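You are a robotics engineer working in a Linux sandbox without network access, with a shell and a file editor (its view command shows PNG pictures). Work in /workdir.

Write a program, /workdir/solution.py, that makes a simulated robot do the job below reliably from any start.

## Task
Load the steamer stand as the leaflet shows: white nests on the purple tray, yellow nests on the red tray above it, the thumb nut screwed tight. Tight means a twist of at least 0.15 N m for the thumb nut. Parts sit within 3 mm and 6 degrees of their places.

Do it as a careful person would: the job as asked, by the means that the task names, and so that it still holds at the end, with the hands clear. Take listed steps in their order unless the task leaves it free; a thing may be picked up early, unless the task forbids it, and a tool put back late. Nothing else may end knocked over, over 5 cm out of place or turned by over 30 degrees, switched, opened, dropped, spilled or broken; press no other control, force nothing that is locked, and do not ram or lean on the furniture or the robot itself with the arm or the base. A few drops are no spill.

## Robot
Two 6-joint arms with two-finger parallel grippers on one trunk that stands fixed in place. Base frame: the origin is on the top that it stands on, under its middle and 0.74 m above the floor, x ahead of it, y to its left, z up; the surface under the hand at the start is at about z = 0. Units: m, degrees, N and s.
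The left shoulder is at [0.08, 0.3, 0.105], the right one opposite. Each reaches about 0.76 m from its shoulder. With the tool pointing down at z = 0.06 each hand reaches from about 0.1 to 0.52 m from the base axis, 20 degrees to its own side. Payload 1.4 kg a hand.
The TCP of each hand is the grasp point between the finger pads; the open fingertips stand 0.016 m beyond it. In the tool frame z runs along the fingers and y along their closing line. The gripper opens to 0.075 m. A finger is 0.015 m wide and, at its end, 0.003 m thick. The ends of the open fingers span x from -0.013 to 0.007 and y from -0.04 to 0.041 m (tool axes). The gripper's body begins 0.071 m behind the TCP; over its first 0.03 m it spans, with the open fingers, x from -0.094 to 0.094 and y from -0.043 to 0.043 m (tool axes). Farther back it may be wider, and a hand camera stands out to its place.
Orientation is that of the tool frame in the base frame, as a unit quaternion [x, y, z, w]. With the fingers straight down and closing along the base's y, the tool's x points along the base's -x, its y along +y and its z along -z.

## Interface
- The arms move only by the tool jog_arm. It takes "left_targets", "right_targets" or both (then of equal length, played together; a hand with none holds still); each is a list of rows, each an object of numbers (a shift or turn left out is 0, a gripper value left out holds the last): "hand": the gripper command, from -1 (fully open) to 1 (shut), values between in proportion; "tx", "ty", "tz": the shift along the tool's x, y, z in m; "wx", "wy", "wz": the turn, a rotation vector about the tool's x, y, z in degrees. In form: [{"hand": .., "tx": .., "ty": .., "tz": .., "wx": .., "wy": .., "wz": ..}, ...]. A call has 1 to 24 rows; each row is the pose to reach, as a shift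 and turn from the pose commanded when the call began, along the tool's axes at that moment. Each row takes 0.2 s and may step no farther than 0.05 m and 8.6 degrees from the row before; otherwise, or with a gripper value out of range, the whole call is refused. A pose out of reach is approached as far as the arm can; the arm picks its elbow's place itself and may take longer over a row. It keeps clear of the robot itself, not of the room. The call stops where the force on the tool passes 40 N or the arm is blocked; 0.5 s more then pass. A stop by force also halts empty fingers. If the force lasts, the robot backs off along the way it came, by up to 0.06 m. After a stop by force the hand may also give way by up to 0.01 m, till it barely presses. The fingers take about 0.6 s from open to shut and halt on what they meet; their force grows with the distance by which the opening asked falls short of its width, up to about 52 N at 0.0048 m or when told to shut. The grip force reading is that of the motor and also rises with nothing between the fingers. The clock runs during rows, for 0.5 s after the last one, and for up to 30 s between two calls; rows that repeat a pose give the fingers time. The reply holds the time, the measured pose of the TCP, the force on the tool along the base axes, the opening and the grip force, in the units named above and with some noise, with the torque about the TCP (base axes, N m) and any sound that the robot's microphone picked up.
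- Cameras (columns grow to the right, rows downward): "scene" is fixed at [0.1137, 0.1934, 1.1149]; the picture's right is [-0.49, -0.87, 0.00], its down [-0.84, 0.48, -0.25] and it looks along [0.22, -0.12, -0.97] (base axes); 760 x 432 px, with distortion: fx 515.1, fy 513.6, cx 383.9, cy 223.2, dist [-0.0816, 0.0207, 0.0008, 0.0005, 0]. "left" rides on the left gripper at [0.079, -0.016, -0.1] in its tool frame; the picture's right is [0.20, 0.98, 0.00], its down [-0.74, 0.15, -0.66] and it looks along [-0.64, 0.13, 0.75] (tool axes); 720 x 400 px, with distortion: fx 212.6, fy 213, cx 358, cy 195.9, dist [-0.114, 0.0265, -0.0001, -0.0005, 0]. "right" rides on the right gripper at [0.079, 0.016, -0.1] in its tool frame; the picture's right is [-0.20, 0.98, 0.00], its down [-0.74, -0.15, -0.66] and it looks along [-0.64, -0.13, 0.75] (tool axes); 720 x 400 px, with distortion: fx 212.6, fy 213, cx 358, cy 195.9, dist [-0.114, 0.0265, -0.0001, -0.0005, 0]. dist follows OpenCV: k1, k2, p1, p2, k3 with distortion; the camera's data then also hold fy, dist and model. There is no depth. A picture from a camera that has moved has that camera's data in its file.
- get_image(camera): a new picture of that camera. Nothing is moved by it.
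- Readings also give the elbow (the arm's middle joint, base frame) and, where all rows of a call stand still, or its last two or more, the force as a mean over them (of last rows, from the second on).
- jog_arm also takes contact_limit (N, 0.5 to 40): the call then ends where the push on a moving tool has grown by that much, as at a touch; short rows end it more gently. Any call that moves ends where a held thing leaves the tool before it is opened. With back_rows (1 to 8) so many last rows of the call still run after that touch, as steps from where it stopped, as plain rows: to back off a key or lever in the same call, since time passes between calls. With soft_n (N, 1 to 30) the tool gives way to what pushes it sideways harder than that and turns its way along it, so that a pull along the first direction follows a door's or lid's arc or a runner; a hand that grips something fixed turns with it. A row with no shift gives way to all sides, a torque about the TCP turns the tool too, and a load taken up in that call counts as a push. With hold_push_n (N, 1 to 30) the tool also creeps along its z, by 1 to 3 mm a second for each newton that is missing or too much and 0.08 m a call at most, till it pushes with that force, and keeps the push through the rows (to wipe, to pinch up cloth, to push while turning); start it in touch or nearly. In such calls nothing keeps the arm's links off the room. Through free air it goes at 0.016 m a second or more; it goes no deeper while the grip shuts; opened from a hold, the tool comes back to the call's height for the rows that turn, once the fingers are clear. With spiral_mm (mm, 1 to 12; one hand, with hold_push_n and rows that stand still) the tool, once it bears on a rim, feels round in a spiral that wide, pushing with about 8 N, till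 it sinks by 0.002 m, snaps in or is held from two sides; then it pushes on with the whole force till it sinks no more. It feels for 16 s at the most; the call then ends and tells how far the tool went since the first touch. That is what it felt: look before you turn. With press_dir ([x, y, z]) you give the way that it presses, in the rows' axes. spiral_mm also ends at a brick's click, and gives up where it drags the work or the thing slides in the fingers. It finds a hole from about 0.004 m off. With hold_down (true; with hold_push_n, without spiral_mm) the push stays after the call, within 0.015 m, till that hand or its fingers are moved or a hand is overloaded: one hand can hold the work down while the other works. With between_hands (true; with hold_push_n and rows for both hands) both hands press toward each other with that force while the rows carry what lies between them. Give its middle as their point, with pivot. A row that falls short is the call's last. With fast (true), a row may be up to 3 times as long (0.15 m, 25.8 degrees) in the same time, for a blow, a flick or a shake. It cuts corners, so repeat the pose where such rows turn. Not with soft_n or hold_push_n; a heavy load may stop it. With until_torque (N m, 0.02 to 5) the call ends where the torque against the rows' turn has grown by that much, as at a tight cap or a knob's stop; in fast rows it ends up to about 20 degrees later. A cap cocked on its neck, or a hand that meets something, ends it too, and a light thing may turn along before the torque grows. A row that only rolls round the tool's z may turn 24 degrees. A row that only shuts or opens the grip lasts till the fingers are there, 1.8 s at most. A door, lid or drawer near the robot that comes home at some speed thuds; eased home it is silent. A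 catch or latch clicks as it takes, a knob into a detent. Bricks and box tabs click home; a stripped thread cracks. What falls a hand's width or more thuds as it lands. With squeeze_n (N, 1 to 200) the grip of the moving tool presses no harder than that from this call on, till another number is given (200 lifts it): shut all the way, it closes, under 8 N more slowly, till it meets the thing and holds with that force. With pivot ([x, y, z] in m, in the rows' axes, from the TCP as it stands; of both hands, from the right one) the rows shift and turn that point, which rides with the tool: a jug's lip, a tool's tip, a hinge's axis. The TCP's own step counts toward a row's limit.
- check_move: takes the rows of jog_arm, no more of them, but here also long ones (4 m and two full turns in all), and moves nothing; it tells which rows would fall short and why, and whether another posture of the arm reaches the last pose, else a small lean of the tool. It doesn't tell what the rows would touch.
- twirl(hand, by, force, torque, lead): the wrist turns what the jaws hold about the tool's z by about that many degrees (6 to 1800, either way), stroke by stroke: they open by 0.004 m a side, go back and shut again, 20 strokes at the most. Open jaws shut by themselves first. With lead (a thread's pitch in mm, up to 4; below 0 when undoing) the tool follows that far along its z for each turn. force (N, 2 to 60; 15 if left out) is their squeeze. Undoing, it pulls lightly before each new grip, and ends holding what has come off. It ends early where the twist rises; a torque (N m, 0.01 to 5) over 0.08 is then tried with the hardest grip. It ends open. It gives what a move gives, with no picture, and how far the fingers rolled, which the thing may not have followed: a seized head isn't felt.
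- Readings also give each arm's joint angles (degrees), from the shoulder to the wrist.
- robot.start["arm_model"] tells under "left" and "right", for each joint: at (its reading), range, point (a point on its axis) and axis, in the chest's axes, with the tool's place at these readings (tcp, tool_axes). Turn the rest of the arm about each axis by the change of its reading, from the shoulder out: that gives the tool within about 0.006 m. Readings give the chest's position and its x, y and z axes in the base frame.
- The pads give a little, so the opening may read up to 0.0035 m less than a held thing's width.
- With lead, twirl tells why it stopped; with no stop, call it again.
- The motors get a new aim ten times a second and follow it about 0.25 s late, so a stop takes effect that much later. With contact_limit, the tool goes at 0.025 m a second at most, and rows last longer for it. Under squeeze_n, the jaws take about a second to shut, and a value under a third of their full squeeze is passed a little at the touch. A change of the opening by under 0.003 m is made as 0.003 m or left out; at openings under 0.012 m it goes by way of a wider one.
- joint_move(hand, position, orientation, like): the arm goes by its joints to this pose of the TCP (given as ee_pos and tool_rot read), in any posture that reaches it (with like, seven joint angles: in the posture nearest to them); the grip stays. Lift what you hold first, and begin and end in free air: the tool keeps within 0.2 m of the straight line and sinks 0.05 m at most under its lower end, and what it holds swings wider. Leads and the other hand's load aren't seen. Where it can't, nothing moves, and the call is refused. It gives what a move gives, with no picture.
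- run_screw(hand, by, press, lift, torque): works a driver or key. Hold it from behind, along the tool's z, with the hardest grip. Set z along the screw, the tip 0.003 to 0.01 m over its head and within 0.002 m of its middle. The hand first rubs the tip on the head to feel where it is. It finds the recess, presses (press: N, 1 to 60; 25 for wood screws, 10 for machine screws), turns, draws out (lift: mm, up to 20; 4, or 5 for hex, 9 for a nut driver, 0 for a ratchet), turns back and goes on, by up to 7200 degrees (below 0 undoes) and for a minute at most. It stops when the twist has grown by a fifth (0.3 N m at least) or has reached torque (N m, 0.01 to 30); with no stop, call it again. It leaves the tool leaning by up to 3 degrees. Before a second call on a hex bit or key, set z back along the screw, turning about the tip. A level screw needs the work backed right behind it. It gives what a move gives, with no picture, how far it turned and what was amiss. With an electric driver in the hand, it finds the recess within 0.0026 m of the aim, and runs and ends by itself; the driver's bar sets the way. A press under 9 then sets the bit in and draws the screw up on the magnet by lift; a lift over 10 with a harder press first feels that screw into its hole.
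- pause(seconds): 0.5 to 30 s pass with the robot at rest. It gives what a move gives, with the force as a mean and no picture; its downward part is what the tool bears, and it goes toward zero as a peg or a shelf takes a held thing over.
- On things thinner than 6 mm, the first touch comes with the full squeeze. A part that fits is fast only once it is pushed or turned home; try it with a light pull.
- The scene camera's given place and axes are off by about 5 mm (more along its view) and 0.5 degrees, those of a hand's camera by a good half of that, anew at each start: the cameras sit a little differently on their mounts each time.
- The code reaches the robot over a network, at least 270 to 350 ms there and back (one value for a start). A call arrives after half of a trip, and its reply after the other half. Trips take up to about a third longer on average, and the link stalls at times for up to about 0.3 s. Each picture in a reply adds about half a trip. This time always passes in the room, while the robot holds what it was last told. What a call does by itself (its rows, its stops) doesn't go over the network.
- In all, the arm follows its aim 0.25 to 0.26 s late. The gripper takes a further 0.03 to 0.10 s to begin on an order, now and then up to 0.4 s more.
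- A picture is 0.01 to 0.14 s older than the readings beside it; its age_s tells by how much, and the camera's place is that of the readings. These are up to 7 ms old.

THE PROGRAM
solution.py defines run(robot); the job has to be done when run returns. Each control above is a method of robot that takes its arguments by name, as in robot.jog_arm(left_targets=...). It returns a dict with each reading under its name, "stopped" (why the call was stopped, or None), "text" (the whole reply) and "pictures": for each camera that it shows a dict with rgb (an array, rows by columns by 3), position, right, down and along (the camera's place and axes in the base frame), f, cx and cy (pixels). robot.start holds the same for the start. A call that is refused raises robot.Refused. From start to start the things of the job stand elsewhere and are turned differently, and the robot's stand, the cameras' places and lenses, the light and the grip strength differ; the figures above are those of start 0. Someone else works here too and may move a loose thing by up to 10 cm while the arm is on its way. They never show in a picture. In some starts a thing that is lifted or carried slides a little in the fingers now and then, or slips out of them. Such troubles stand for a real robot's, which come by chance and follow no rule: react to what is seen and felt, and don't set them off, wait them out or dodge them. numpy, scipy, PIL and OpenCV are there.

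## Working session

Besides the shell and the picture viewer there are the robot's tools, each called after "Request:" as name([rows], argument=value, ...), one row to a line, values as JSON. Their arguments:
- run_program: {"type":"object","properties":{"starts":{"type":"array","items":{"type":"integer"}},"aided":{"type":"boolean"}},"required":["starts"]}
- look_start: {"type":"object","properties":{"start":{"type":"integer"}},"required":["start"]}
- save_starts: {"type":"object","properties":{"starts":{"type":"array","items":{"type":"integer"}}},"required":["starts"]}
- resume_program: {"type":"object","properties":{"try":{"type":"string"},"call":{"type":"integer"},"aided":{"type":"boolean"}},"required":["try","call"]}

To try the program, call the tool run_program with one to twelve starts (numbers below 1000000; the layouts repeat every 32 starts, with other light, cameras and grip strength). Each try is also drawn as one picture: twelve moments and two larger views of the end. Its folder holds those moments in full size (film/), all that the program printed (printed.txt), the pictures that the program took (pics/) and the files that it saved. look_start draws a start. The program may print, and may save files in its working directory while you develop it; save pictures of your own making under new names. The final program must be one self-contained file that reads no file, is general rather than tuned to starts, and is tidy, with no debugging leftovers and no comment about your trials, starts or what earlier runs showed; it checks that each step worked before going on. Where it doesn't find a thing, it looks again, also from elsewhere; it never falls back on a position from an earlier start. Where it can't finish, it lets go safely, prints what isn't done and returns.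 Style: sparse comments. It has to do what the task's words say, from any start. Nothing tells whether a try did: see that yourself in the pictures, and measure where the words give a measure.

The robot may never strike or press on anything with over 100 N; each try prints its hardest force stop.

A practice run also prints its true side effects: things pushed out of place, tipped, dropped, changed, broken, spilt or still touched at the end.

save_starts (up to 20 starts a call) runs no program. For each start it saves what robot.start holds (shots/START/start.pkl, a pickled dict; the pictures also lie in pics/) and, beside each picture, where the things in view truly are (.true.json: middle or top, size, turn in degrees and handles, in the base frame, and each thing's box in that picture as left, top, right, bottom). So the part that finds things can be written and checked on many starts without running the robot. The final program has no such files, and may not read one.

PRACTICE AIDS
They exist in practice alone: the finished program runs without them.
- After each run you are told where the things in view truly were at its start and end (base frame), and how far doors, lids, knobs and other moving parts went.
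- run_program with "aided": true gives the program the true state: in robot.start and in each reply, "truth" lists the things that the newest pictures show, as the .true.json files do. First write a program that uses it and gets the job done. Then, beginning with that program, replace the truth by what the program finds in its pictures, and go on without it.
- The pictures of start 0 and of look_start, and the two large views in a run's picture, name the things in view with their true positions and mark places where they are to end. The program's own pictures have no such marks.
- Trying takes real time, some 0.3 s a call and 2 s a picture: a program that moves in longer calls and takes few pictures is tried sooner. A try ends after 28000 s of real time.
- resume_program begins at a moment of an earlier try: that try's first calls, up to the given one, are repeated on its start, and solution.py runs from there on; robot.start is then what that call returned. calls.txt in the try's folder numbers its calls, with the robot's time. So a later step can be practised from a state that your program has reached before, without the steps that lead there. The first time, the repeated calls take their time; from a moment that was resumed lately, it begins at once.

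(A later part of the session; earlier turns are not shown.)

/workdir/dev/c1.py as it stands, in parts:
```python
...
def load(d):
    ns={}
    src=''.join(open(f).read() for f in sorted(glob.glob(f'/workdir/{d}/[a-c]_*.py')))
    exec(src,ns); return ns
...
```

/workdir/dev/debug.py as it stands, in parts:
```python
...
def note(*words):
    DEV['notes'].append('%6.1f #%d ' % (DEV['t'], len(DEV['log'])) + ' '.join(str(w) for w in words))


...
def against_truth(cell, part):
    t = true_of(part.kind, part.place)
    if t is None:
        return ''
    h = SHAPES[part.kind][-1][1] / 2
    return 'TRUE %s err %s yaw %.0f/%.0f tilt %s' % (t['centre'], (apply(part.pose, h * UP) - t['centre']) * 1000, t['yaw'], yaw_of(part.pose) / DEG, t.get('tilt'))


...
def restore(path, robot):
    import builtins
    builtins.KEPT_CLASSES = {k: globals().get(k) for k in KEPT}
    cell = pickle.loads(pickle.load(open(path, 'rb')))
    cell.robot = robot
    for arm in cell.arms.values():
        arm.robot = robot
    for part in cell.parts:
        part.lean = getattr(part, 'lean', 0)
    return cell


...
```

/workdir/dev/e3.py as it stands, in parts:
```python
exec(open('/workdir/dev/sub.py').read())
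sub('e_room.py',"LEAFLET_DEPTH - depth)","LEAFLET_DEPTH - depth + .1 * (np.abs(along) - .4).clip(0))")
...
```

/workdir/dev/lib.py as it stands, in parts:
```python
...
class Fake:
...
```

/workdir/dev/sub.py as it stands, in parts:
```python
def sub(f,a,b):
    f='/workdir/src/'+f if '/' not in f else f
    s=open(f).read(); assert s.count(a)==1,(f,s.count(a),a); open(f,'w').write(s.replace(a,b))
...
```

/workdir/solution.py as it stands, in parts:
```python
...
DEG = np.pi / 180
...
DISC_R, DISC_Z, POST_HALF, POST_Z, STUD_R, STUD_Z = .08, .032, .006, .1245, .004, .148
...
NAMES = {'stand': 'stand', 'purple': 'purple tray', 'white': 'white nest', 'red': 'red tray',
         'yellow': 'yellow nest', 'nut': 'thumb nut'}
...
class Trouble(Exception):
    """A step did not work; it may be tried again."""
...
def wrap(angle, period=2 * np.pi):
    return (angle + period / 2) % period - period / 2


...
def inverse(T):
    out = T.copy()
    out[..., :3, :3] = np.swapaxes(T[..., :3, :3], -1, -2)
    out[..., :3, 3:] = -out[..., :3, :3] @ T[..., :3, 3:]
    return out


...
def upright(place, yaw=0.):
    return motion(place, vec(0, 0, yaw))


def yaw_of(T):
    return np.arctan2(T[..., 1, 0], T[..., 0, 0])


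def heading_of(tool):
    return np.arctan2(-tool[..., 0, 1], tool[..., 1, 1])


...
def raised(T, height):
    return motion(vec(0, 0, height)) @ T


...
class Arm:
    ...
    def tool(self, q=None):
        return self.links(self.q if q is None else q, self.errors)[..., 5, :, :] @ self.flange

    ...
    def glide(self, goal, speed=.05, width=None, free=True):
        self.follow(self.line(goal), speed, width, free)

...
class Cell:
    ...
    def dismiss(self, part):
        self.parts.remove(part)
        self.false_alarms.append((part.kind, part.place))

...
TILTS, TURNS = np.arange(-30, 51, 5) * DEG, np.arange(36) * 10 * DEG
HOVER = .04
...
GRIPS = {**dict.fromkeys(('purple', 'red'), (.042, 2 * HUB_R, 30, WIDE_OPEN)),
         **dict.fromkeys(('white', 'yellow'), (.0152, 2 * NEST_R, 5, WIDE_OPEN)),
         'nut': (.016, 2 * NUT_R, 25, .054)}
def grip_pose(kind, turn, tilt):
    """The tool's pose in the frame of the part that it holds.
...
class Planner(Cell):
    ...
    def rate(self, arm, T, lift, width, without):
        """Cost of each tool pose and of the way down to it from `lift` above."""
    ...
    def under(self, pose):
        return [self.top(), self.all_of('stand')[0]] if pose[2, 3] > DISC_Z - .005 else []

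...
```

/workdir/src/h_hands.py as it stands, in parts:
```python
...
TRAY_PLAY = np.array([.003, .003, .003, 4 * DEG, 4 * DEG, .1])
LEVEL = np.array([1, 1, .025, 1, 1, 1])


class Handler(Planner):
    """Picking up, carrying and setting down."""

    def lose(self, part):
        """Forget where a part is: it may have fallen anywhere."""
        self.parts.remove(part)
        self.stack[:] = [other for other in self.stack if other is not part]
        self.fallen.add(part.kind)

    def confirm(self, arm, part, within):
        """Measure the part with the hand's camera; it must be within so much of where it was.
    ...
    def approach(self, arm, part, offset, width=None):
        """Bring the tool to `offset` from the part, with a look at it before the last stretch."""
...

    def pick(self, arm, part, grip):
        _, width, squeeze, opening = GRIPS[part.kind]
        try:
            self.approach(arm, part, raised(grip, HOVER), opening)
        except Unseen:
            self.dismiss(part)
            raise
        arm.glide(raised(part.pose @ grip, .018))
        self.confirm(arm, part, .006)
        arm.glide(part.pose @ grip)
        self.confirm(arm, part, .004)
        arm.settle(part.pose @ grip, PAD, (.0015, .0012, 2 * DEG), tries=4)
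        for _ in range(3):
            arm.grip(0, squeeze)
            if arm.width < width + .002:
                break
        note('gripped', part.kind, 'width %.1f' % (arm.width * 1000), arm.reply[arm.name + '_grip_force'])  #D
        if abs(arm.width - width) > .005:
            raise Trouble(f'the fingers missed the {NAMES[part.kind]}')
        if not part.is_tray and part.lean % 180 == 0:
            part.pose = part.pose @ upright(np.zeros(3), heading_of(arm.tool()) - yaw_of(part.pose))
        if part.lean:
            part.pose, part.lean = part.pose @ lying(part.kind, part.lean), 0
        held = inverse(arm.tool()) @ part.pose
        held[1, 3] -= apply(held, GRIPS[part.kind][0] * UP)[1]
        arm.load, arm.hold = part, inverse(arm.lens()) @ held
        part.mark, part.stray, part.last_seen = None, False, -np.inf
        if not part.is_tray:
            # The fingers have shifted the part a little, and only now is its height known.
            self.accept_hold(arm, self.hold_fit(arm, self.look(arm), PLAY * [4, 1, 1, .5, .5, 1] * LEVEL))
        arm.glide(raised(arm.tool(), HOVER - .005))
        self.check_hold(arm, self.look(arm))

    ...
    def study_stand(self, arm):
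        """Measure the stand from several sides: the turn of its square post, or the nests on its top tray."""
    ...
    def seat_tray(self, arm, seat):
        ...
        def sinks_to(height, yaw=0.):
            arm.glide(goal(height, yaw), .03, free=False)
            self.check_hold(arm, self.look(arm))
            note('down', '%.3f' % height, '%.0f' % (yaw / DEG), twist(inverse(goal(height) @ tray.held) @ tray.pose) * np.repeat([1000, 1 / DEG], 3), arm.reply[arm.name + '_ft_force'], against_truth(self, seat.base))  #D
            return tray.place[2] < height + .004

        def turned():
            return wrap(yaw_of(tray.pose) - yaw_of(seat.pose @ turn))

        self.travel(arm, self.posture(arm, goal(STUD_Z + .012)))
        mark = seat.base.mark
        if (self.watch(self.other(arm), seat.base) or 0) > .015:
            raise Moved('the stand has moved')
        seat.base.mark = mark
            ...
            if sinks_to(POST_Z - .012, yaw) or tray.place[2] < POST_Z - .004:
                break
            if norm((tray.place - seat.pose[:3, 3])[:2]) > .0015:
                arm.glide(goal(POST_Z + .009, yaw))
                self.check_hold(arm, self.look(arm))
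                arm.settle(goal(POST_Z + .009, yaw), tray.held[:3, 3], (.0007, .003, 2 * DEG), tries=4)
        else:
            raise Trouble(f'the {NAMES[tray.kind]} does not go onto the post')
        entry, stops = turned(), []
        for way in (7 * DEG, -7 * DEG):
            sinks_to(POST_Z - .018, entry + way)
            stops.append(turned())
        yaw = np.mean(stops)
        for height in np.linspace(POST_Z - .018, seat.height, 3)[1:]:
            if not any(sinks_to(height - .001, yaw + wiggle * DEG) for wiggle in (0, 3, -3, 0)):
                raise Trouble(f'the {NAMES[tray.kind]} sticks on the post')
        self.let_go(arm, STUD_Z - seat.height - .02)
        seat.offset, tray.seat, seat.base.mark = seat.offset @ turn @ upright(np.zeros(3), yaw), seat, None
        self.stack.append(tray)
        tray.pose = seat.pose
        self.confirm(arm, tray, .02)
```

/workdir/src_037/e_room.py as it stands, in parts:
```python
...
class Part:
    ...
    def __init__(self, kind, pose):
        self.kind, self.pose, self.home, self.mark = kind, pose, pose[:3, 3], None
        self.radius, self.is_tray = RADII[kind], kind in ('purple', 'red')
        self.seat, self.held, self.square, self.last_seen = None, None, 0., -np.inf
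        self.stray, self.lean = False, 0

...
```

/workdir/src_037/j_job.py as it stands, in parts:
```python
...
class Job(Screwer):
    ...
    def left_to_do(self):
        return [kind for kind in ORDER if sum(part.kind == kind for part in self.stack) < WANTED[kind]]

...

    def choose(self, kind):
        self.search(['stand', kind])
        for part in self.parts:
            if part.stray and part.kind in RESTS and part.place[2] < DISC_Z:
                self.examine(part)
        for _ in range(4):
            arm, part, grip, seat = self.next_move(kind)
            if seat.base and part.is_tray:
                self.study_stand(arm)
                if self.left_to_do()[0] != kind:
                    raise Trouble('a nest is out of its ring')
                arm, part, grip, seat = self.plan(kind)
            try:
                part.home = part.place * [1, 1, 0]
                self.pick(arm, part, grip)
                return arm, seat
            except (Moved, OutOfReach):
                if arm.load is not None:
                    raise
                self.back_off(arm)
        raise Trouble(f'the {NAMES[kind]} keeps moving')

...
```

View /workdir/dev/m1.png

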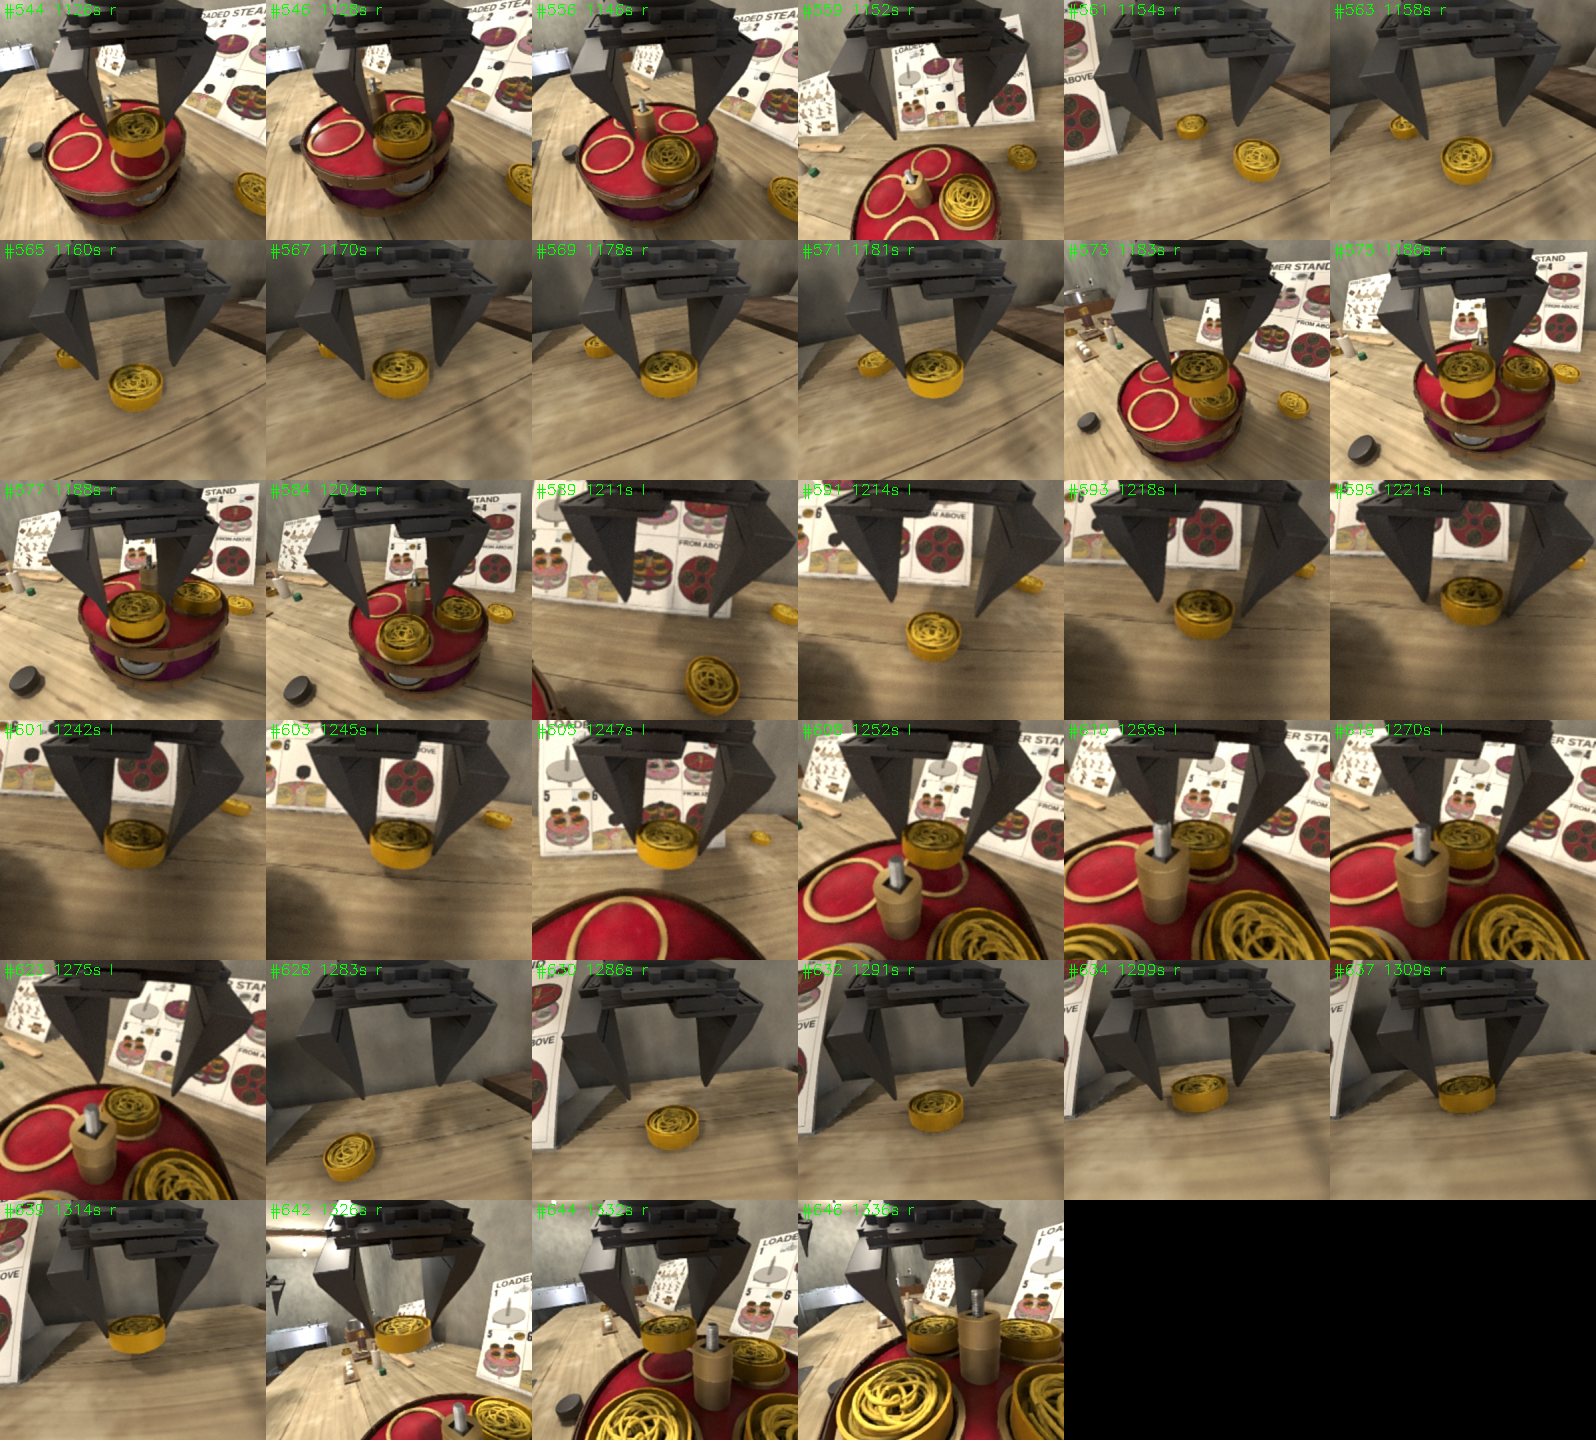

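```bash
cd /workdir && cat src/c_see.py
```

```text
# ---------------------------------------------------------------- pictures

WOOD = np.array([150., 128., 95.])


def camera_pose(picture):
    return from_axes(picture['position'], [picture['right'], picture['down'], picture['along']])


def sample(image, pixels, how=cv2.INTER_LINEAR):
    flat = pixels.reshape(len(pixels), -1, 2).astype(np.float32)
    values = cv2.remap(image, flat[..., 0], flat[..., 1], how, borderMode=cv2.BORDER_REPLICATE)
    return values.reshape(pixels.shape[:-1] + image.shape[2:])


def blur(image, sigma):
    return cv2.GaussianBlur(image, (0, 0), sigma)


def wall(eye, middle, radius, low, high, outward, count):
    """Where a round wall is seen from above to meet what lies outside (1) or inside (-1) it.

    Gives points, their tangents and the way toward that side.
    """
    out = polar(np.arange(count) * 2 * np.pi / count)
    rim = middle + radius * out
    seen = ((eye - rim) * out).sum(1) * outward > 0
    return rim + np.where(seen, low, high)[:, None] * UP, np.cross(UP, out), out * outward


def hidden(points, eye, cylinders):
    """Which points lie behind any of the upright cylinders (x, y, radius, bottom, top)."""
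    if not len(cylinders):
        return np.zeros(len(points), bool)
    x, y, radius, bottom, top = np.asarray(cylinders, float).T[..., None]
    ray = eye - points
    ends = np.sort([(level - points[:, 2]) / (ray[:, 2] + 1e-9) for level in (bottom, top)], 0).clip(0, 1)
    offset = vec(x, y) - points[:, :2]
    along = np.clip((offset * ray[:, :2]).sum(-1) / (norm(ray[:, :2]) ** 2 + 1e-12), *ends)
    return ((norm(offset - along[..., None] * ray[:, :2]) < radius) & (ends[1] > ends[0])).any(0)


def pockets(tray):
    return apply(tray, POCKET_AT * polar(np.arange(4) * np.pi / 2))


def tray_edges(eye):
    rings = [wall(eye, middle, radius, FLOOR_Z, RING_Z, side, 40)
             for middle in pockets(np.eye(4)) for radius, side in ((RING_IN, -1), (RING_OUT, 1))]
    points, along, out = (np.vstack(part) for part in zip(*rings))
    level_with_rim = points + (eye - points) * ((RIM_Z - points[:, 2]) / (eye[2] - points[:, 2] + 1e-9))[:, None]
    seen = norm(level_with_rim[:, :2]) < FLOOR_R
    return points[seen], along[seen], out[seen]


def laden_tray_edges(eye):
    """With the rim, for views in which nests hide most of the rings."""
    rim = wall(eye, 0, FLOOR_R - .0005, FLOOR_Z, RIM_Z - .0012, -1, 60)
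    return [np.vstack(parts) for parts in zip(tray_edges(eye), rim)]


def outline(radius, low, high, foot=None, count=90):
    """The edges of a drum: its rims, as far as they bound it."""
    out = polar(np.arange(count) * 2 * np.pi / count)
    top, bottom, along = radius * out + high * UP, (foot or radius) * out + low * UP, np.cross(UP, out)

    def edges(eye):
        wall_shows = ((eye - top) * np.cross(along, top - bottom)).sum(1) > 0
        bounds = np.r_[wall_shows != (eye[2] > high), wall_shows != (eye[2] < low)]
        return [np.vstack(pair)[bounds] for pair in ((top, bottom), (along, along), (-out - UP, UP - out))]
    return edges


def nut_edges(eye):
    def free(edges, other):
        keep = ~hidden(edges[0] + .03 * unit(edges[0] - eye), eye, [other])
        return [part[keep] for part in edges]

    aside = np.arccos(min(1, NUT_R / norm(eye[:2])))
    angles, heights = grid(bearing_of(eye) + np.array([-aside, aside]),
                           np.linspace(.009, .021, 1 + int(14 * norm(unit(eye)[:2]) ** 2)))
    flanks = NUT_R * polar(angles) + heights[:, None] * UP, 0 * polar(angles) + UP, -polar(angles)
    cap = free(outline(.0168, STEM_H, .0228)(eye), (0, 0, STEM_R, 0, STEM_H))
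    stem = free(outline(STEM_R, 0, STEM_H, count=45)(eye), (0, 0, .0175, .006, .0228))
    return [np.vstack(parts) for parts in zip(cap, flanks, stem)]


def tipped_edges(kind, lean):
    T = lying(kind, lean)

    def edges(eye):
        points, along, inward = EDGES[kind](apply(inverse(T), eye))
        return apply(T, points), along @ T[:3, :3].T, inward @ T[:3, :3].T
    return edges


EDGES = {'purple': tray_edges, 'red': tray_edges, 'stand': outline(.0797, DISC_Z - .001, DISC_Z),
         'white': outline(NEST_R, 0, NEST_H, .0272), 'yellow': outline(NEST_R, 0, NEST_H, .0272),
         'nut': nut_edges, 'laden': laden_tray_edges,
         **{(kind, lean): tipped_edges(kind, lean) for kind in RESTS for lean in RESTS[kind]}}


# A colour mix in which each kind is brighter than its surround, and how far inside (px) its edge then shows.
# The nut may be brighter or darker: it has two mixes, in which any step counts.
MIXES = {**dict.fromkeys(('purple', 'red', 'laden'), ((1, -1, 0), 0)), 'stand': ((-1, 0, 1.5), .15),
         'white': ((-1, .3, 1.1), 0), 'yellow': ((0, 1, -1.4), .6), 'nut': (((1, 1.5), (0, 0), (0, -1.5)), .5)}
MIXES |= {(kind, lean): MIXES[kind] for kind in RESTS for lean in RESTS[kind]}


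def likeness(rgb, kind):
    """For each pixel, from 0 to 1, how much its colour is that of this kind of part."""
    red, green, blue = np.moveaxis(rgb, -1, 0)

    def over(value, level, soft):
        return np.clip((value - level) / soft + .5, 0, 1)

    if kind in ('purple', 'red'):
        purple = over(blue - green, .3 * (red - green), 4)
        return over(red, 1.6 * green + 8, 8) * over(blue, green - 8, 4) * (purple if kind == 'purple' else 1 - purple)
    if kind == 'yellow':
        return over(green, 1.9 * blue + 8, 15) * over(green, .5 * red, 10)
    plain = over(green, .76 * red, 8) * over(1.12 * red + 4, green, 6)
    grey = over(blue / (red + 2), .74, .08) * plain
    if kind == 'nut':
        return np.maximum(grey * over(170, red, 50), plain * over(62, red, 20))
    return grey * over(red, 85 if kind == 'white' else 50, 30)


class Fit:
    """A part's pose in a camera's frame, with the equations (lhs @ twist = rhs) that its edges give."""

    def __init__(self, pose, lhs, rhs, found, sought):
        self.pose, self.lhs, self.rhs, self.found, self.sought = pose, lhs, rhs, found, sought

    def good(self, share=.5, least=25):
        return self.found >= max(least, share * self.sought)


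class View:
    """A hand's picture, with the best present guess at its camera's pose."""

    def __init__(self, arm, picture):
        self.arm, self.q, self.pose = arm, arm.q, arm.eye(arm.q)
        self.rgb = picture['rgb'].astype(np.float32) * arm.gains
        self.focal = np.array([picture['f'], picture.get('fy', picture['f'])])
        self.middle = np.array([picture['cx'], picture['cy']])
        self.bend = np.array(picture.get('dist', np.zeros(5)), float)
        self.size = np.array(self.rgb.shape[1::-1])
        self.clear = np.ones(self.rgb.shape[:2], np.uint8)

    def project(self, points):
        """Pixels of points given in the camera's frame."""
        flat = points[..., :2] / np.maximum(points[..., 2:], 1e-3)
        x, y = flat[..., 0], flat[..., 1]
        rr = np.minimum(x * x + y * y, 1.6 * norm(self.size / 2 / self.focal) ** 2)
        k1, k2, p1, p2, k3 = self.bend
        skew = vec(2 * p1 * x * y + p2 * (rr + 2 * x * x), p1 * (rr + 2 * y * y) + 2 * p2 * x * y).clip(-.05, .05)
        bent = flat * (1 + rr * (k1 + rr * (k2 + rr * k3)))[..., None] + skew
        return (bent * self.focal + self.middle).clip(-9999, 9999)

    def pixels(self, points):
        return self.project((points - self.pose[:3, 3]) @ self.pose[:3, :3])

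    def shows(self, pixels, border=2):
        inside = ((pixels > border) & (pixels < self.size - 1 - border)).all(-1)
        column, row = np.moveaxis(np.clip(np.round(pixels), 0, self.size - 1).astype(int), -1, 0)
        return inside & (self.clear[row, column] > 0)

    def cover(self, centres, radii):
        """Mark the part of the picture that these spheres take up."""
        local = apply(inverse(self.pose), centres)
        for point, radius in zip(local, radii):
            if point[2] > radius + .01:
                across = unit(np.cross(point, [1., 0, 0]))
                round_it = polar(np.arange(12) * np.pi / 6)[:, :2] @ np.array([across, np.cross(unit(point), across)])
                cv2.fillConvexPoly(self.clear, self.project(point + radius * round_it).round().astype(np.int32), 0)

    def plan(self, cells, covers=()):
        """The colours at these points of a level plane, and how well each is seen."""
        pixels, rays = self.pixels(cells), self.pose[:3, 3] - cells
        margin = sample(blur(self.clear.astype(np.float32), 3), pixels) ** 8
        weight = self.shows(pixels) * margin * (rays[..., 2] / norm(rays) ** 2) ** 2
        weight[weight > 0] *= ~hidden(cells[weight > 0], self.pose[:3, 3], covers)
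        return sample(self.rgb, pixels), weight

    def edge_shifts(self, image, pixels, tangent, normal, span):
        """How far along each normal the image rises most steeply, and how steeply."""
        offsets = np.arange(-span - 2, span + 2.01, .25)
        strip = pixels[:, None, None] + offsets[:, None, None] * normal[:, None, None]
        profile = sample(image, strip + np.array([-.8, 0, .8])[:, None] * tangent[:, None, None], cv2.INTER_CUBIC)
        slope = np.gradient(cv2.GaussianBlur(profile.mean(2), (13, 1), 2.2), .25, axis=1)
        if slope.ndim > 2:
            slope = norm(slope)
            slope -= 1.5 * np.percentile(slope, 20)
        peak = 8 + (slope * np.exp(-.25 * (offsets / span) ** 2))[:, 8:-8].argmax(1)
        height = slope[np.arange(len(peak)), peak]
        weight = (slope - .6 * height[:, None]).clip(0) * (np.abs(offsets - offsets[peak, None]) < 2)
        return weight @ offsets / (weight.sum(1) + 1e-9), height

    def snap(self, kind, guess, reach=.024):
        """Shift a guess on its level to where the part's outline lies on the most edges."""
        image = blur(self.rgb @ np.array(MIXES[kind][0], np.float32), 1).reshape(*self.clear.shape, -1)
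        points, along, inward = EDGES[kind](apply(inverse(guess), self.pose[:3, 3]))
        normal = self.across(inverse(self.pose) @ guess, points, along, inward)[2]
        shifts = vec(*grid(*[np.linspace(-reach, reach, 33)] * 2), 0)
        pixels = self.pixels(apply(guess, points) + shifts[:, None])
        step = sample(image, pixels + 2 * normal) - sample(image, pixels - 2 * normal)
        rise = norm(step) if step.shape[-1] > 1 else step[..., 0]
        return motion(shifts[(np.tanh(rise / 20) * self.shows(pixels)).sum(1).argmax()]) @ guess

    def across(self, pose, points, along, inward):
        """Pixels, tangents and inward normals of an outline that has this pose in the camera's frame."""
        pixels = self.project(apply(pose, points))
        tangent, inner = (self.project(apply(pose, points + 1e-4 * way)) - pixels for way in (along, inward))
        normal = unit(tangent)[:, ::-1] * [1, -1]
        return pixels, unit(tangent), normal * np.sign((inner * normal).sum(1))[:, None]

    def fit(self, kind, guess, spread, spans, covers=()):
        """Move a part's outline from `guess` onto its edges in the picture."""
        mix, inset = MIXES[kind]
        image = self.rgb @ np.array(mix, np.float32)
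        prior = np.r_[spread, .25] ** -2.
        first = pose = inverse(self.pose) @ guess
        for span in spans:
            points, along, inward = EDGES[kind](inverse(pose)[:3, 3])
            if len(points) < 9:
                return Fit(first, None, None, 0, 0)
            pixels, tangent, normal = self.across(pose, points, along, inward)
            sought = self.shows(pixels + 2 * normal) & self.shows(pixels - 2 * normal)
            sought &= ~hidden(apply(self.pose @ pose, points), self.pose[:3, 3], covers)
            shift, height = self.edge_shifts(image, pixels + inset * normal, tangent, normal, span)
            use = sought & (height > 2) & (np.abs(shift) < span)
            moved = self.project(apply(pose @ motion(1e-5 * np.eye(6)[:, :3], 1e-5 * np.eye(6)[:, 3:]), points))
            J, shift = np.c_[((moved - pixels) * normal).sum(-1).T / 1e-5, np.ones(len(points))][use], shift[use]
            pull, step = np.r_[twist(inverse(pose) @ first), 0] * prior, np.zeros(7)
            for softness in np.array([2, 1, .5, .3, .3]) * span:
                trust = (1 + ((shift - J @ step) / softness) ** 2) ** -2. / .45 ** 2
                lhs, rhs = J.T * trust @ J, J.T * trust @ shift
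                step = np.linalg.solve(lhs + np.diag(prior), rhs + pull)
            pose = pose @ motion(step[:3], step[3:6])
        blend = lhs[:6, 6] / (lhs[6, 6] + prior[6])
        lhs, rhs = lhs[:6, :6] - np.outer(blend, lhs[6, :6]), rhs[:6] - blend * rhs[6]
        return Fit(pose, lhs, rhs - lhs @ step[:6], int((np.abs(shift - J @ step) < .7).sum()), int(sought.sum()))


def disc(radius, step, hole=-1.):
    reach = np.arange(-int(radius / step) - 1, int(radius / step) + 2) * step
    distance = np.hypot(reach[:, None], reach)
    within, beyond = (np.clip(depth / step + .5, 0, 1) for depth in (radius - distance, distance - hole))
    return (within * beyond).astype(np.float32)


def mean_under(kernel, image, valid):
    """Mean of the valid pixels under the kernel, and the share of them that is valid."""
    share, total = (cv2.filter2D(layer.astype(np.float32), -1, kernel / kernel.sum(), borderType=cv2.BORDER_CONSTANT)
                    for layer in (valid, image * valid))
    return total / np.maximum(share, 1e-3), share


def fused(views, cells, measure, covers=()):
    """The mean over the views of some measures of colour at each cell, and where any view shows it."""
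    total, weights = 0, 1e-9
    for view in views:
        rgb, weight = view.plan(cells, covers)
        total, weights = total + np.array(measure(rgb)) * weight, weights + weight
    return *(total / weights), weights > .02


def wood_gains(views):
    """Factors that bring a camera's colours to those in which the table has the colour WOOD."""
    cells = vec(np.arange(.1, .55, .005)[:, None], np.arange(-.55, .55, .005), 0)
    return WOOD / np.median(np.vstack([rgb[weight > .5] for rgb, weight in (view.plan(cells) for view in views)]), 0)


FACES = {'purple': (FLOOR_R, .007), 'red': (FLOOR_R, .007), 'stand': (DISC_R, DISC_Z),
         'white': (NEST_R, .012), 'yellow': (NEST_R, .012), 'nut': (NUT_R, .017)}


def spot(views, kind, near, reach, z=0., covers=()):
    """Scores and rough poses of what looks like this kind of part within `reach` of a place."""
    def measure(rgb):
        like = likeness(rgb, kind)
        other = np.maximum(like, likeness(rgb, 'white')) if kind in ('yellow', 'nut') else like
        return like, other, rgb[..., 1] / (rgb[..., 0] + 10)

    radius, height = FACES[kind]
    step = .002 if reach < .3 else .003
    x, y = np.array(near)[:2, None] + np.arange(-reach - radius - .03, reach + radius + .03, step)
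    x = x[(x > -.1) & (x < .9)]
    covers = [cylinder for cylinder in covers if cylinder[4] > z + height + .005]
    like, other, pale, valid = fused(views, vec(x[:, None], y, z + height), measure, covers)
    inside, share = mean_under(disc(radius - .002, step), like, valid)
    gap = .012 if len(views) > 1 else .004 + .008 * norm(views[0].pose[:2, 3] - near[:2]) / views[0].pose[2, 3]
    outside, seen = mean_under(disc(radius + gap + .012, step, radius + gap), other, valid)
    score = (inside - outside) * np.sqrt(np.minimum(share, 2 * seen).clip(0)) * (share > .35)
    score[np.hypot(x[:, None] - near[0], y - near[1]) > reach] = 0
    found = []
    while len(found) < 12 and score.max() > .2:
        i, j = np.unravel_index(score.argmax(), score.shape)
        found.append((float(score[i, j]), upright([x[i], y[j], z])))
        score[np.hypot(x[:, None] - x[i], y - y[j]) < 1.7 * radius] = 0
    if found and kind in ('purple', 'red'):
        dx, dy, yaw = grid(np.arange(-.016, .017, .002), np.arange(-.016, .017, .002), np.arange(0, 90, 3) * DEG)
        poses = upright(found[0][1][:3, 3] + vec(dx, dy, 0), yaw)
        rings = (pockets(np.eye(4))[:, None] + .0314 * polar(np.arange(16) * np.pi / 8)).reshape(-1, 3)
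        ridge = mean_under(disc(.003, step), pale, valid)[0] - mean_under(disc(.012, step), pale, valid)[0]
        cells = (apply(poses, rings)[..., 1::-1] - [y[0], x[0]]) / step
        return [(found[0][0], poses[sample(ridge * valid, cells).mean(1).argmax()])]
    return found


def open_side_vote(view, nest):
    """Above 0 where the end of a nest that the view shows, rough with noodles or plain, suits this pose of it."""
    up = unit(apply(inverse(nest), view.pose[:3, 3]))[2]
    across = np.linspace(-.014, .014, 15)
    face = sample(view.rgb[..., 1], view.pixels(apply(nest, vec(across[:, None], across, NEST_H * (up > 0)))))
    roughness = np.median(np.abs(face - blur(face, 2))) / (face.mean() + 10)
    return up * np.clip(np.log(roughness / .015 + 1e-3), -1, 1)


def attitude(views, kind, near, covers):
    """How a nest or the nut rests on the table near a place: the share of its outline found, its lean and its frame."""
    spread = np.array([.002, .002, .001, DEG, DEG, 10 * DEG])

    def trial(lean, yaw):
        shape = (kind, lean) if lean else kind
        pose = upright(np.median([view.snap(shape, upright(near, yaw), .03)[:3, 3] for view in views], 0), yaw)
        for spans in ((6, 4), (3, 2, 2)):
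            fits = [view.fit(shape, pose, spread, spans, covers) for view in views]
            change = np.mean([twist(inverse(pose) @ view.pose @ fit.pose) for view, fit in zip(views, fits)], 0)
            pose = pose @ upright(change[:3] * [1, 1, 0], change[5])
        share = sum(fit.found for fit in fits) / (20 + sum(fit.sought for fit in fits))
        vote = 0 if kind == 'nut' else np.mean([open_side_vote(view, pose @ lying(kind, lean)) for view in views])
        return share + .25 * vote - .05 * bool(lean), share, lean, pose

    trials = [trial(lean, yaw * DEG) for lean in (0, *RESTS[kind]) for yaw in range(0, 360, 20 if lean % 180 else 360)]
    note('ATTITUDE', kind, [(t[2], '%.2f %.2f' % t[:2], int(yaw_of(t[3]) / DEG)) for t in sorted(trials, key=lambda t: -t[0])[:6]])  #D
    return max(trials, key=lambda trial: trial[0])[1:]


POST_YAWS = np.arange(90) * DEG


def post_votes(view, place):
    """How well the edges of the stand's square post fit each of POST_YAWS."""
    toward = (view.pose[:3, 3] - place) * [1, 1, 0]
    across = np.cross(UP, unit(toward))
    offsets, heights = np.arange(-.014, .0141, .0001), np.arange(DISC_Z + .008, POST_Z - .002, .001)
    pixels = view.pixels(place + heights[:, None, None] * UP + offsets[:, None] * across)
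    rows = view.shows(pixels).all(1)
    if rows.sum() < 30:
        return 0 * POST_YAWS
    strip = cv2.GaussianBlur(sample(np.log(view.rgb + 10), pixels[rows], cv2.INTER_CUBIC), (0, 0), 2, sigmaY=1.5)
    slope = np.gradient(strip, axis=1)
    edge = np.sqrt(norm(slope) + 2 * np.abs(slope[..., 0] - slope[..., 2])).mean(0)
    edge -= blur(edge[None], 15)[0]
    corners = POST_HALF * 2 ** .5 * polar(POST_YAWS[:, None] + (np.arange(4) + .5) * np.pi / 2)
    nearness = corners @ unit(toward)
    sideways = corners @ across / (1 - nearness / norm(toward))
    in_sight = nearness > nearness.min(1, keepdims=True)
    slips = np.arange(-.0025, .0026, .0001)[:, None, None]
    votes = (np.interp(sideways + slips, offsets, edge) * in_sight).sum(-1) / edge.std()
    return (votes - 2 * (slips[..., 0] / .01) ** 2).max(0)
```

```bash
cd /workdir && cat src/d_map.py; sed -n 60,170p src/a_geo.py; ls shots | head -100 | tr '\n' ' '
```

```text
# ---------------------------------------------------------------- calibration

class Mark:
    """A part during one spell in which it does not move."""

    def __init__(self, pose, height):
        self.pose = self.first = upright(np.r_[pose[:2, 3], height], yaw_of(pose))


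class Survey:
    """Least squares over the errors of both arms and the poses of all marks."""

    MARK_SPREAD = np.array([.05, .05, .0003, .1 * DEG, .1 * DEG, .5])

    def __init__(self, arms):
        self.slots = {arm: i * len(ARM_SPREAD) + np.arange(len(ARM_SPREAD)) for i, arm in enumerate(arms)}
        self.spread = np.tile(ARM_SPREAD, len(self.slots))
        self.clear()

    def clear(self):
        self.covariance = self.given_marks = np.diag(self.spread ** 2)
        self.marks, self.sightings = [], []
        for arm in self.slots:
            arm.errors[:] = 0

    def columns(self, arm, mark):
        return np.r_[self.slots[arm], len(self.spread) + 6 * self.marks.index(mark) + np.arange(6)]

    def doubt(self, view, pose, mark=None):
        """Spread of the pose in which the view shows a thing that stands at `pose`, or this mark."""
        J, columns = view.arm.sensitivity(view.q, pose)[1], self.slots[view.arm]
        if mark:
            J, columns = np.c_[J, np.eye(6)], self.columns(view.arm, mark)
        return np.sqrt((J @ self.covariance[np.ix_(columns, columns)] * J).sum(-1))

    def novelty(self, arm, q, pose):
        """How much a sighting from each of these postures would tell that is not yet known."""
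        J = arm.sensitivity(q, pose)[1] / np.repeat([.0005, .15 * DEG], 3)[:, None]
        known = self.given_marks[np.ix_(self.slots[arm], self.slots[arm])]
        return np.linalg.slogdet(np.eye(6) + J @ known @ np.swapaxes(J, -1, -2))[1]

    def misses(self):
        """How far aside of its mark each sighting points."""
        return np.array([norm(np.cross(unit(seen[:3, 3]), (inverse(arm.eye(q)) @ mark.pose)[:3, 3]))
                         for arm, q, mark, seen, _, _ in self.sightings])

    def add(self, view, mark, fit):
        sight = inverse(fit.pose)[:3, 3]
        coarse = max(1, (norm(sight) / .28) ** 3)
        noise = np.diag(np.r_[[.0002 ** 2] * 3, [(.08 * DEG) ** 2] * 3])
        noise[:3, :3] += .0003 ** 2 * np.outer(unit(sight), unit(sight))
        keep = np.linalg.inv(np.eye(6) + fit.lhs @ noise * coarse ** 2)
        self.sightings.append((view.arm, view.q, mark, fit.pose, keep @ fit.lhs, keep @ fit.rhs))
        if mark not in self.marks:
            self.marks.append(mark)
        self.solve()
        view.pose = view.arm.eye(view.q)

    def solve(self):
        count = len(self.spread)
        for turn in range(4):
            lhs = np.diag(np.r_[self.spread, np.tile(self.MARK_SPREAD, len(self.marks))] ** -2.)
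            rhs = lhs @ np.concatenate([-arm.errors for arm in self.slots]
                                       + [twist(inverse(mark.pose) @ mark.first) for mark in self.marks])
            for arm in self.slots:
                mine = [s for s in self.sightings if s[0] is arm]
                if not mine:
                    continue
                seen, slopes = arm.sensitivity(np.array([s[1] for s in mine]), np.array([s[2].pose for s in mine]))
                for sighting, pose, slope in zip(mine, seen, slopes):
                    _, _, mark, measured, weight, pull = sighting
                    miss = twist(inverse(measured) @ pose)
                    fresh = turn < 2 and sighting is self.sightings[-1]
                    trust = 1 if fresh else 1 / (1 + max(0, miss @ weight @ miss - 2 * miss @ pull) / 25)
                    J, columns = np.c_[slope, np.eye(6)], self.columns(arm, mark)
                    lhs[np.ix_(columns, columns)] += trust * J.T @ weight @ J
                    rhs[columns] += trust * J.T @ (pull - weight @ miss)
            step = np.linalg.solve(lhs, rhs)
            for arm, slot in self.slots.items():
                arm.errors += step[slot]
            for mark, change in zip(self.marks, step[count:].reshape(-1, 6)):
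                mark.pose = mark.pose @ motion(change[:3], change[3:])
        self.covariance = np.linalg.inv(lhs)
        self.given_marks = np.linalg.inv(lhs[:count, :count])


def unit(v):
    return v / (norm(v)[..., None] + 1e-12)


def vec(*parts):
    return np.stack(np.broadcast_arrays(*parts), -1).astype(float)


def polar(angle):
    return vec(np.cos(angle), np.sin(angle), 0)


def wrap(angle, period=2 * np.pi):
    return (angle + period / 2) % period - period / 2


def motion(shift, turn=(0., 0., 0.)):
    """4 x 4 poses from shifts and rotation vectors."""
    shift, turn = np.broadcast_arrays(np.asarray(shift, float), np.asarray(turn, float))
    T = np.tile(np.eye(4), shift.shape[:-1] + (1, 1))
    T[..., :3, :3] = Rotation.from_rotvec(turn.reshape(-1, 3).copy()).as_matrix().reshape(shift.shape + (3,))
    T[..., :3, 3] = shift
    return T


def twist(T):
    """Shift and rotation vector of poses that turn by well under half a turn."""
    sine = vec(T[..., 2, 1] - T[..., 1, 2], T[..., 0, 2] - T[..., 2, 0], T[..., 1, 0] - T[..., 0, 1]) / 2
    angle = np.arctan2(norm(sine), (T[..., 0, 0] + T[..., 1, 1] + T[..., 2, 2] - 1) / 2)
    return np.concatenate([T[..., :3, 3], unit(sine) * angle[..., None]], -1)


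def inverse(T):
    out = T.copy()
    out[..., :3, :3] = np.swapaxes(T[..., :3, :3], -1, -2)
    out[..., :3, 3:] = -out[..., :3, :3] @ T[..., :3, 3:]
    return out


def apply(T, points):
    return points @ np.swapaxes(T[..., :3, :3], -1, -2) + (T[..., None, :3, 3] if T.ndim > 2 else T[:3, 3])


def from_axes(place, axes):
    return motion(place, Rotation.from_matrix(np.array(axes, float).T).as_rotvec())


def upright(place, yaw=0.):
    return motion(place, vec(0, 0, yaw))


def yaw_of(T):
    return np.arctan2(T[..., 1, 0], T[..., 0, 0])


def heading_of(tool):
    return np.arctan2(-tool[..., 0, 1], tool[..., 1, 1])


def bearing_of(v):
    return np.arctan2(v[..., 1], v[..., 0])


def lean_of(T):
    return np.arccos(np.clip(T[..., 2, 2], -1, 1))


def tool_pose(place, heading, tilt):
    """Fingers down, tilted toward `heading` about their level closing line; the camera trails."""
    return upright(place, heading) @ motion(np.zeros(3), vec(0, np.pi - np.asarray(tilt), 0))


def raised(T, height):
    return motion(vec(0, 0, height)) @ T


def resting(kind, T):
    """A small part that is turned like T and touches the table, its middle over the origin."""
    lean, out = lean_of(T), T.copy()
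    out[:2, 3] = -T[:2, 2] * RIMS[kind][-1][1] / 2
    out[2, 3] = max(radius * np.sin(lean) - height * np.cos(lean) for radius, height in RIMS[kind])
    return out


def lying(kind, lean):
    return resting(kind, motion(np.zeros(3), [0, lean * DEG, 0]))


def distance_to(points, a, b):
    share = (((points - a) * (b - a)).sum(-1) / norm(b - a) ** 2).clip(0, 1)
    return norm(points - a - share[..., None] * (b - a))


def gap_to(centres, radii, cylinder):
    x, y, radius, bottom, top = cylinder
    side = np.hypot(centres[..., 0] - x, centres[..., 1] - y) - radius
    over = np.maximum(centres[..., 2] - top, bottom - centres[..., 2])
    return np.hypot(side.clip(0), over.clip(0)) + np.maximum(side, over).clip(None, 0) - radii


def grid(*axes):
    return [a.ravel() for a in np.meshgrid(*axes, indexing='ij')]
0 1 10 100 101 102 103 104 105 106 107 108 109 11 110 111 112 113 114 115 116 117 118 119 12 120 121 122 123 124 125 126 127 128 129 13 130 131 132 133 134 135 136 137 138 139 14 140 141 142 143 144 145 146 147 148 149 15 150 151 152 153 154 155 156 157 158 159 16 17 18 19 2 20 21 22 23 24 25 26 27 28 29 3 30 31 4 5 6 7 8 9 
```

```bash
cd /workdir && cp -r src src_038 && cp solution.py dev/solution_038.py && cat > /tmp/e2.py <<'EOF'
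exec(open('dev/sub.py').read())
H='src/h_hands.py'
sub(H,'''    def pick(self, arm, part, grip):
        _, width, squeeze, opening = GRIPS[part.kind]
        try:
            self.approach(arm, part, raised(grip, HOVER), opening)
        except Unseen:
            self.dismiss(part)
            raise
        arm.glide(raised(part.pose @ grip, .018))
''','''    def grasp(self, arm, part, grip):
        """From above the part, go down and shut the fingers on it."""
        _, width, squeeze, _ = GRIPS[part.kind]
        arm.glide(raised(part.pose @ grip, .018))
''')
sub(H,'''            raise Trouble(f'the fingers missed the {NAMES[part.kind]}')
''','''            raise Trouble(f'the fingers missed the {NAMES[part.kind]}')

    def pick(self, arm, part, grip):
        try:
            self.approach(arm, part, raised(grip, HOVER), GRIPS[part.kind][3])
        except Unseen:
            self.dismiss(part)
            raise
        self.grasp(arm, part, grip)
''')
sub(H,'''        entry, stops = turned(), []
        for way in (7 * DEG, -7 * DEG):
            sinks_to(POST_Z - .018, entry + way)
            stops.append(turned())
        yaw = np.mean(stops)
''','''        yaw = middle_of_play(turn_to, turned())
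''')
sub(H,'''            return wrap(yaw_of(tray.pose) - yaw_of(seat.pose @ turn))
''','''            return wrap(yaw_of(tray.pose) - yaw_of(seat.pose @ turn))

        def turn_to(yaw):
            sinks_to(POST_Z - .018, yaw)
            return turned()
''')
sub(H,'''        tray.pose = seat.pose
        self.confirm(arm, tray, .02)
''','''        tray.pose, tray.centred = seat.pose, yaw_of(seat.pose)
        self.confirm(arm, tray, .02)

    def square_up(self, tray):
        """Turn a loaded tray back to the middle of its play on the post, if a hand can get at its hub."""
        grips = grip_pose(tray.kind, TURNS, TILTS[:, None])
        swept = tray.pose @ upright(np.zeros(3), np.array([-10, 10])[:, None, None] * DEG) @ grips
        costs = {arm: self.rate(arm, swept, HOVER, HUB_OPENING, [tray] + self.under(tray.pose)).max(0)
                 for arm in self.arms.values()}
        arm = min(costs, key=lambda arm: costs[arm].min())
        note('SQUARE', tray.kind, arm.name, costs[arm].min(), TILTS[costs[arm].min(1).argmin()] / DEG, against_truth(self, tray), tray.centred / DEG)  #D
        if not np.isfinite(costs[arm].min()):
            return
        grip = grips.reshape(-1, 4, 4)[costs[arm].argmin()]
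        self.approach(arm, tray, raised(grip, HOVER), HUB_OPENING)
        self.grasp(arm, tray, grip)
        start, pose, tray.mark = arm.tool(), tray.pose, None

        def turn_to(yaw):
            arm.glide(pose @ upright(np.zeros(3), yaw) @ inverse(pose) @ start, .03, free=False)
            reached = wrap(heading_of(arm.tool()) - heading_of(start))
            tray.pose = pose @ upright(np.zeros(3), reached)
            note('   turn', yaw / DEG, reached / DEG, arm.reply[arm.name + '_moment'], arm.reply[arm.name + '_ft_force'])  #D
            return reached

        turn_to(middle_of_play(turn_to, 0.))
        self.confirm(arm, tray, .01)
        tray.centred, tray.mark = yaw_of(tray.pose), None
        arm.grip(HUB_OPENING)
        arm.glide(raised(arm.tool(), HOVER))
''')
sub(H,'''LEVEL = np.array([1, 1, .025, 1, 1, 1])
''','''LEVEL = np.array([1, 1, .025, 1, 1, 1])
HUB_OPENING = .048


def middle_of_play(turn_to, yaw):
    """A tray has about 5 degrees of play either way on the square post. `turn_to` gives the yaw that it reaches."""
    for _ in range(3):
        before, yaw = yaw, np.mean([turn_to(yaw + way) for way in (7 * DEG, -7 * DEG)])
        if abs(yaw - before) < .8 * DEG:
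            break
    return yaw
''')
sub('src/e_room.py','''        self.seat, self.held, self.square, self.last_seen = None, None, 0., -np.inf
''','''        self.seat, self.held, self.last_seen = None, None, -np.inf
        self.square, self.centred = 0., 0.
''')
sub('src/j_job.py','''            if seat.base and part.is_tray:
                self.study_stand(arm)
                if self.left_to_do()[0] != kind:
                    raise Trouble('a nest is out of its ring')
''','''            if seat.base and kind not in ('white', 'yellow'):
                self.check_tier(arm, kind)
''')
sub('src/j_job.py','''    def choose(self, kind):
''','''    def check_tier(self, arm, kind):
        """Before a part of this kind goes onto the stand, see that all below it sits right."""
        top = self.top()
        for tries in range(3):
            self.study_stand(arm)
            if self.left_to_do()[0] != kind:
                raise Trouble('a nest is out of its ring')
            note('TIER', top.kind, '%.1f' % (wrap(yaw_of(top.pose) - top.centred, np.pi / 2) / DEG), against_truth(self, top))  #D
            if tries == 2 or not top.is_tray or abs(wrap(yaw_of(top.pose) - top.centred, np.pi / 2)) < 1.5 * DEG:
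                return
            self.square_up(top)

    def choose(self, kind):
''')
EOF
python /tmp/e2.py; sed -i "s/        part.lean = getattr(part, 'lean', 0)/        part.lean = getattr(part, 'lean', 0); part.centred = getattr(part, 'centred', 0.)/" dev/debug.py
cat > dev/c13.py <<'EOF'
exec(open('/workdir/dev/lib.py').read())
for d in sorted(glob.glob('/workdir/runs/03[16]_*')):
    st=pickle.load(open(d+'/log.pkl','rb'))[0]
    out=[]
    for n in ('05','10'):
        try: job=restore(d+f'/state_{n}.pkl',Fake(st))
        except Exception as e: continue
        tray=job.top()
        grips = grip_pose(tray.kind, TURNS, TILTS[:, None])
        swept = tray.pose @ upright(np.zeros(3), np.array([-10, 10])[:, None, None] * DEG) @ grips
        t=time.time()
        for arm in job.arms.values():
            c=job.rate(arm, swept, HOVER, HUB_OPENING, [tray] + job.under(tray.pose)).max(0)
            out.append('%s %s %.1f t%d'%(tray.kind,arm.name[0],c.min(),TILTS[c.min(1).argmin()]/DEG))
    print(d[-12:],job.top().place,out,'%.1f'%(time.time()-t))
EOF
python dev/c13.py
```

```text
031_start288 [0.31 0.13 0.08] ['purple l 2.6 t40', 'purple r 2.6 t40', 'red l 1.6 t10', 'red r 2.2 t29'] 0.7
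031_start290 [ 0.17 -0.01  0.08] ['purple l 2.6 t40', 'purple r 2.6 t40', 'red l 1.5 t10', 'red r 1.6 t14'] 1.0
031_start291 [0.35 0.08 0.08] ['purple l 2.6 t40', 'purple r 2.6 t40', 'red l 1.6 t14', 'red r 1.9 t25'] 0.6
031_start293 [ 0.34 -0.25  0.08] ['purple l 3.3 t50', 'purple r 2.7 t40', 'red l 4.6 t50', 'red r 1.6 t14'] 0.7
031_start299 [0.3  0.07 0.08] ['purple l 2.6 t40', 'purple r 2.6 t40', 'red l 1.5 t10', 'red r 1.7 t20'] 0.8
031_start302 [ 0.36 -0.24  0.08] ['purple l 3.2 t50', 'purple r 2.6 t40', 'red l 6.0 t50', 'red r 1.5 t10'] 0.8
031_start307 [0.33 0.06 0.08] ['purple l 2.6 t40', 'purple r 2.6 t40', 'red l 1.6 t14', 'red r 1.9 t20'] 0.6
031_start309 [ 0.21 -0.19  0.08] ['purple l 2.7 t40', 'purple r 2.9 t40', 'red l 2.4 t35', 'red r 1.7 t14'] 0.7
031_start313 [0.34 0.17 0.08] ['purple l 2.6 t40', 'purple r 2.6 t40', 'red l 1.5 t10', 'red r 2.7 t40'] 0.6
031_start315 [0.28 0.01 0.08] ['purple l 2.6 t40', 'purple r 2.6 t40', 'red l 1.7 t14', 'red r 1.7 t14'] 0.8
031_start317 [0.34 0.07 0.08] ['purple l 2.6 t40', 'purple r 2.6 t40', 'red l 1.6 t14', 'red r 1.9 t25'] 0.5
031_start341 [ 0.21 -0.19  0.08] ['purple l 2.6 t40', 'purple r 2.9 t40', 'red l 2.4 t35', 'red r 1.7 t14'] 0.6
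036_start417 [0.31 0.02 0.08] ['purple l 2.6 t40', 'purple r 2.6 t40', 'red l 1.6 t14', 'red r 1.7 t14'] 0.6
036_start422 [ 0.36 -0.2   0.08] ['purple l 2.9 t45', 'purple r 2.7 t40', 'red l 3.2 t50', 'red r 1.6 t14'] 0.6
036_start424 [ 0.31 -0.15  0.08] ['purple l 2.6 t40', 'purple r 2.6 t40', 'red l 2.3 t35', 'red r 1.5 t10'] 0.7
036_start425 [ 0.35 -0.19  0.08] ['purple l 2.6 t40', 'purple r 2.6 t40', 'red l 2.9 t45', 'red r 1.6 t14'] 0.7
036_start428 [0.33 0.16 0.08] ['purple l 2.6 t40', 'purple r 2.6 t40', 'red l 1.6 t14', 'red r 2.6 t40'] 0.8
036_start431 [0.35 0.07 0.08] ['purple l 2.6 t40', 'purple r 2.6 t40', 'red l 1.7 t14', 'red r 1.9 t25'] 0.6
036_start433 [0.26 0.22 0.08] ['purple l 2.7 t40', 'purple r 2.7 t40', 'red l 1.5 t10', 'red r 2.9 t40'] 0.9
036_start434 [0.26 0.22 0.08] [] 1.1
036_start436 [0.32 0.05 0.08] ['purple l 2.6 t40', 'purple r 2.6 t40', 'red l 1.6 t14', 'red r 1.7 t20'] 0.6
036_start439 [ 0.3  -0.18  0.08] ['purple l 2.6 t40', 'purple r 2.6 t40', 'red l 2.6 t40', 'red r 1.6 t14'] 0.8
036_start444 [ 0.33 -0.25  0.08] ['purple l 3.4 t45', 'purple r 2.6 t40', 'red l 4.2 t50', 'red r 1.5 t10'] 0.6
036_start446 [0.33 0.11 0.08] ['purple l 2.6 t40', 'purple r 2.6 t40', 'red l 1.6 t14', 'red r 2.1 t29'] 0.7
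```

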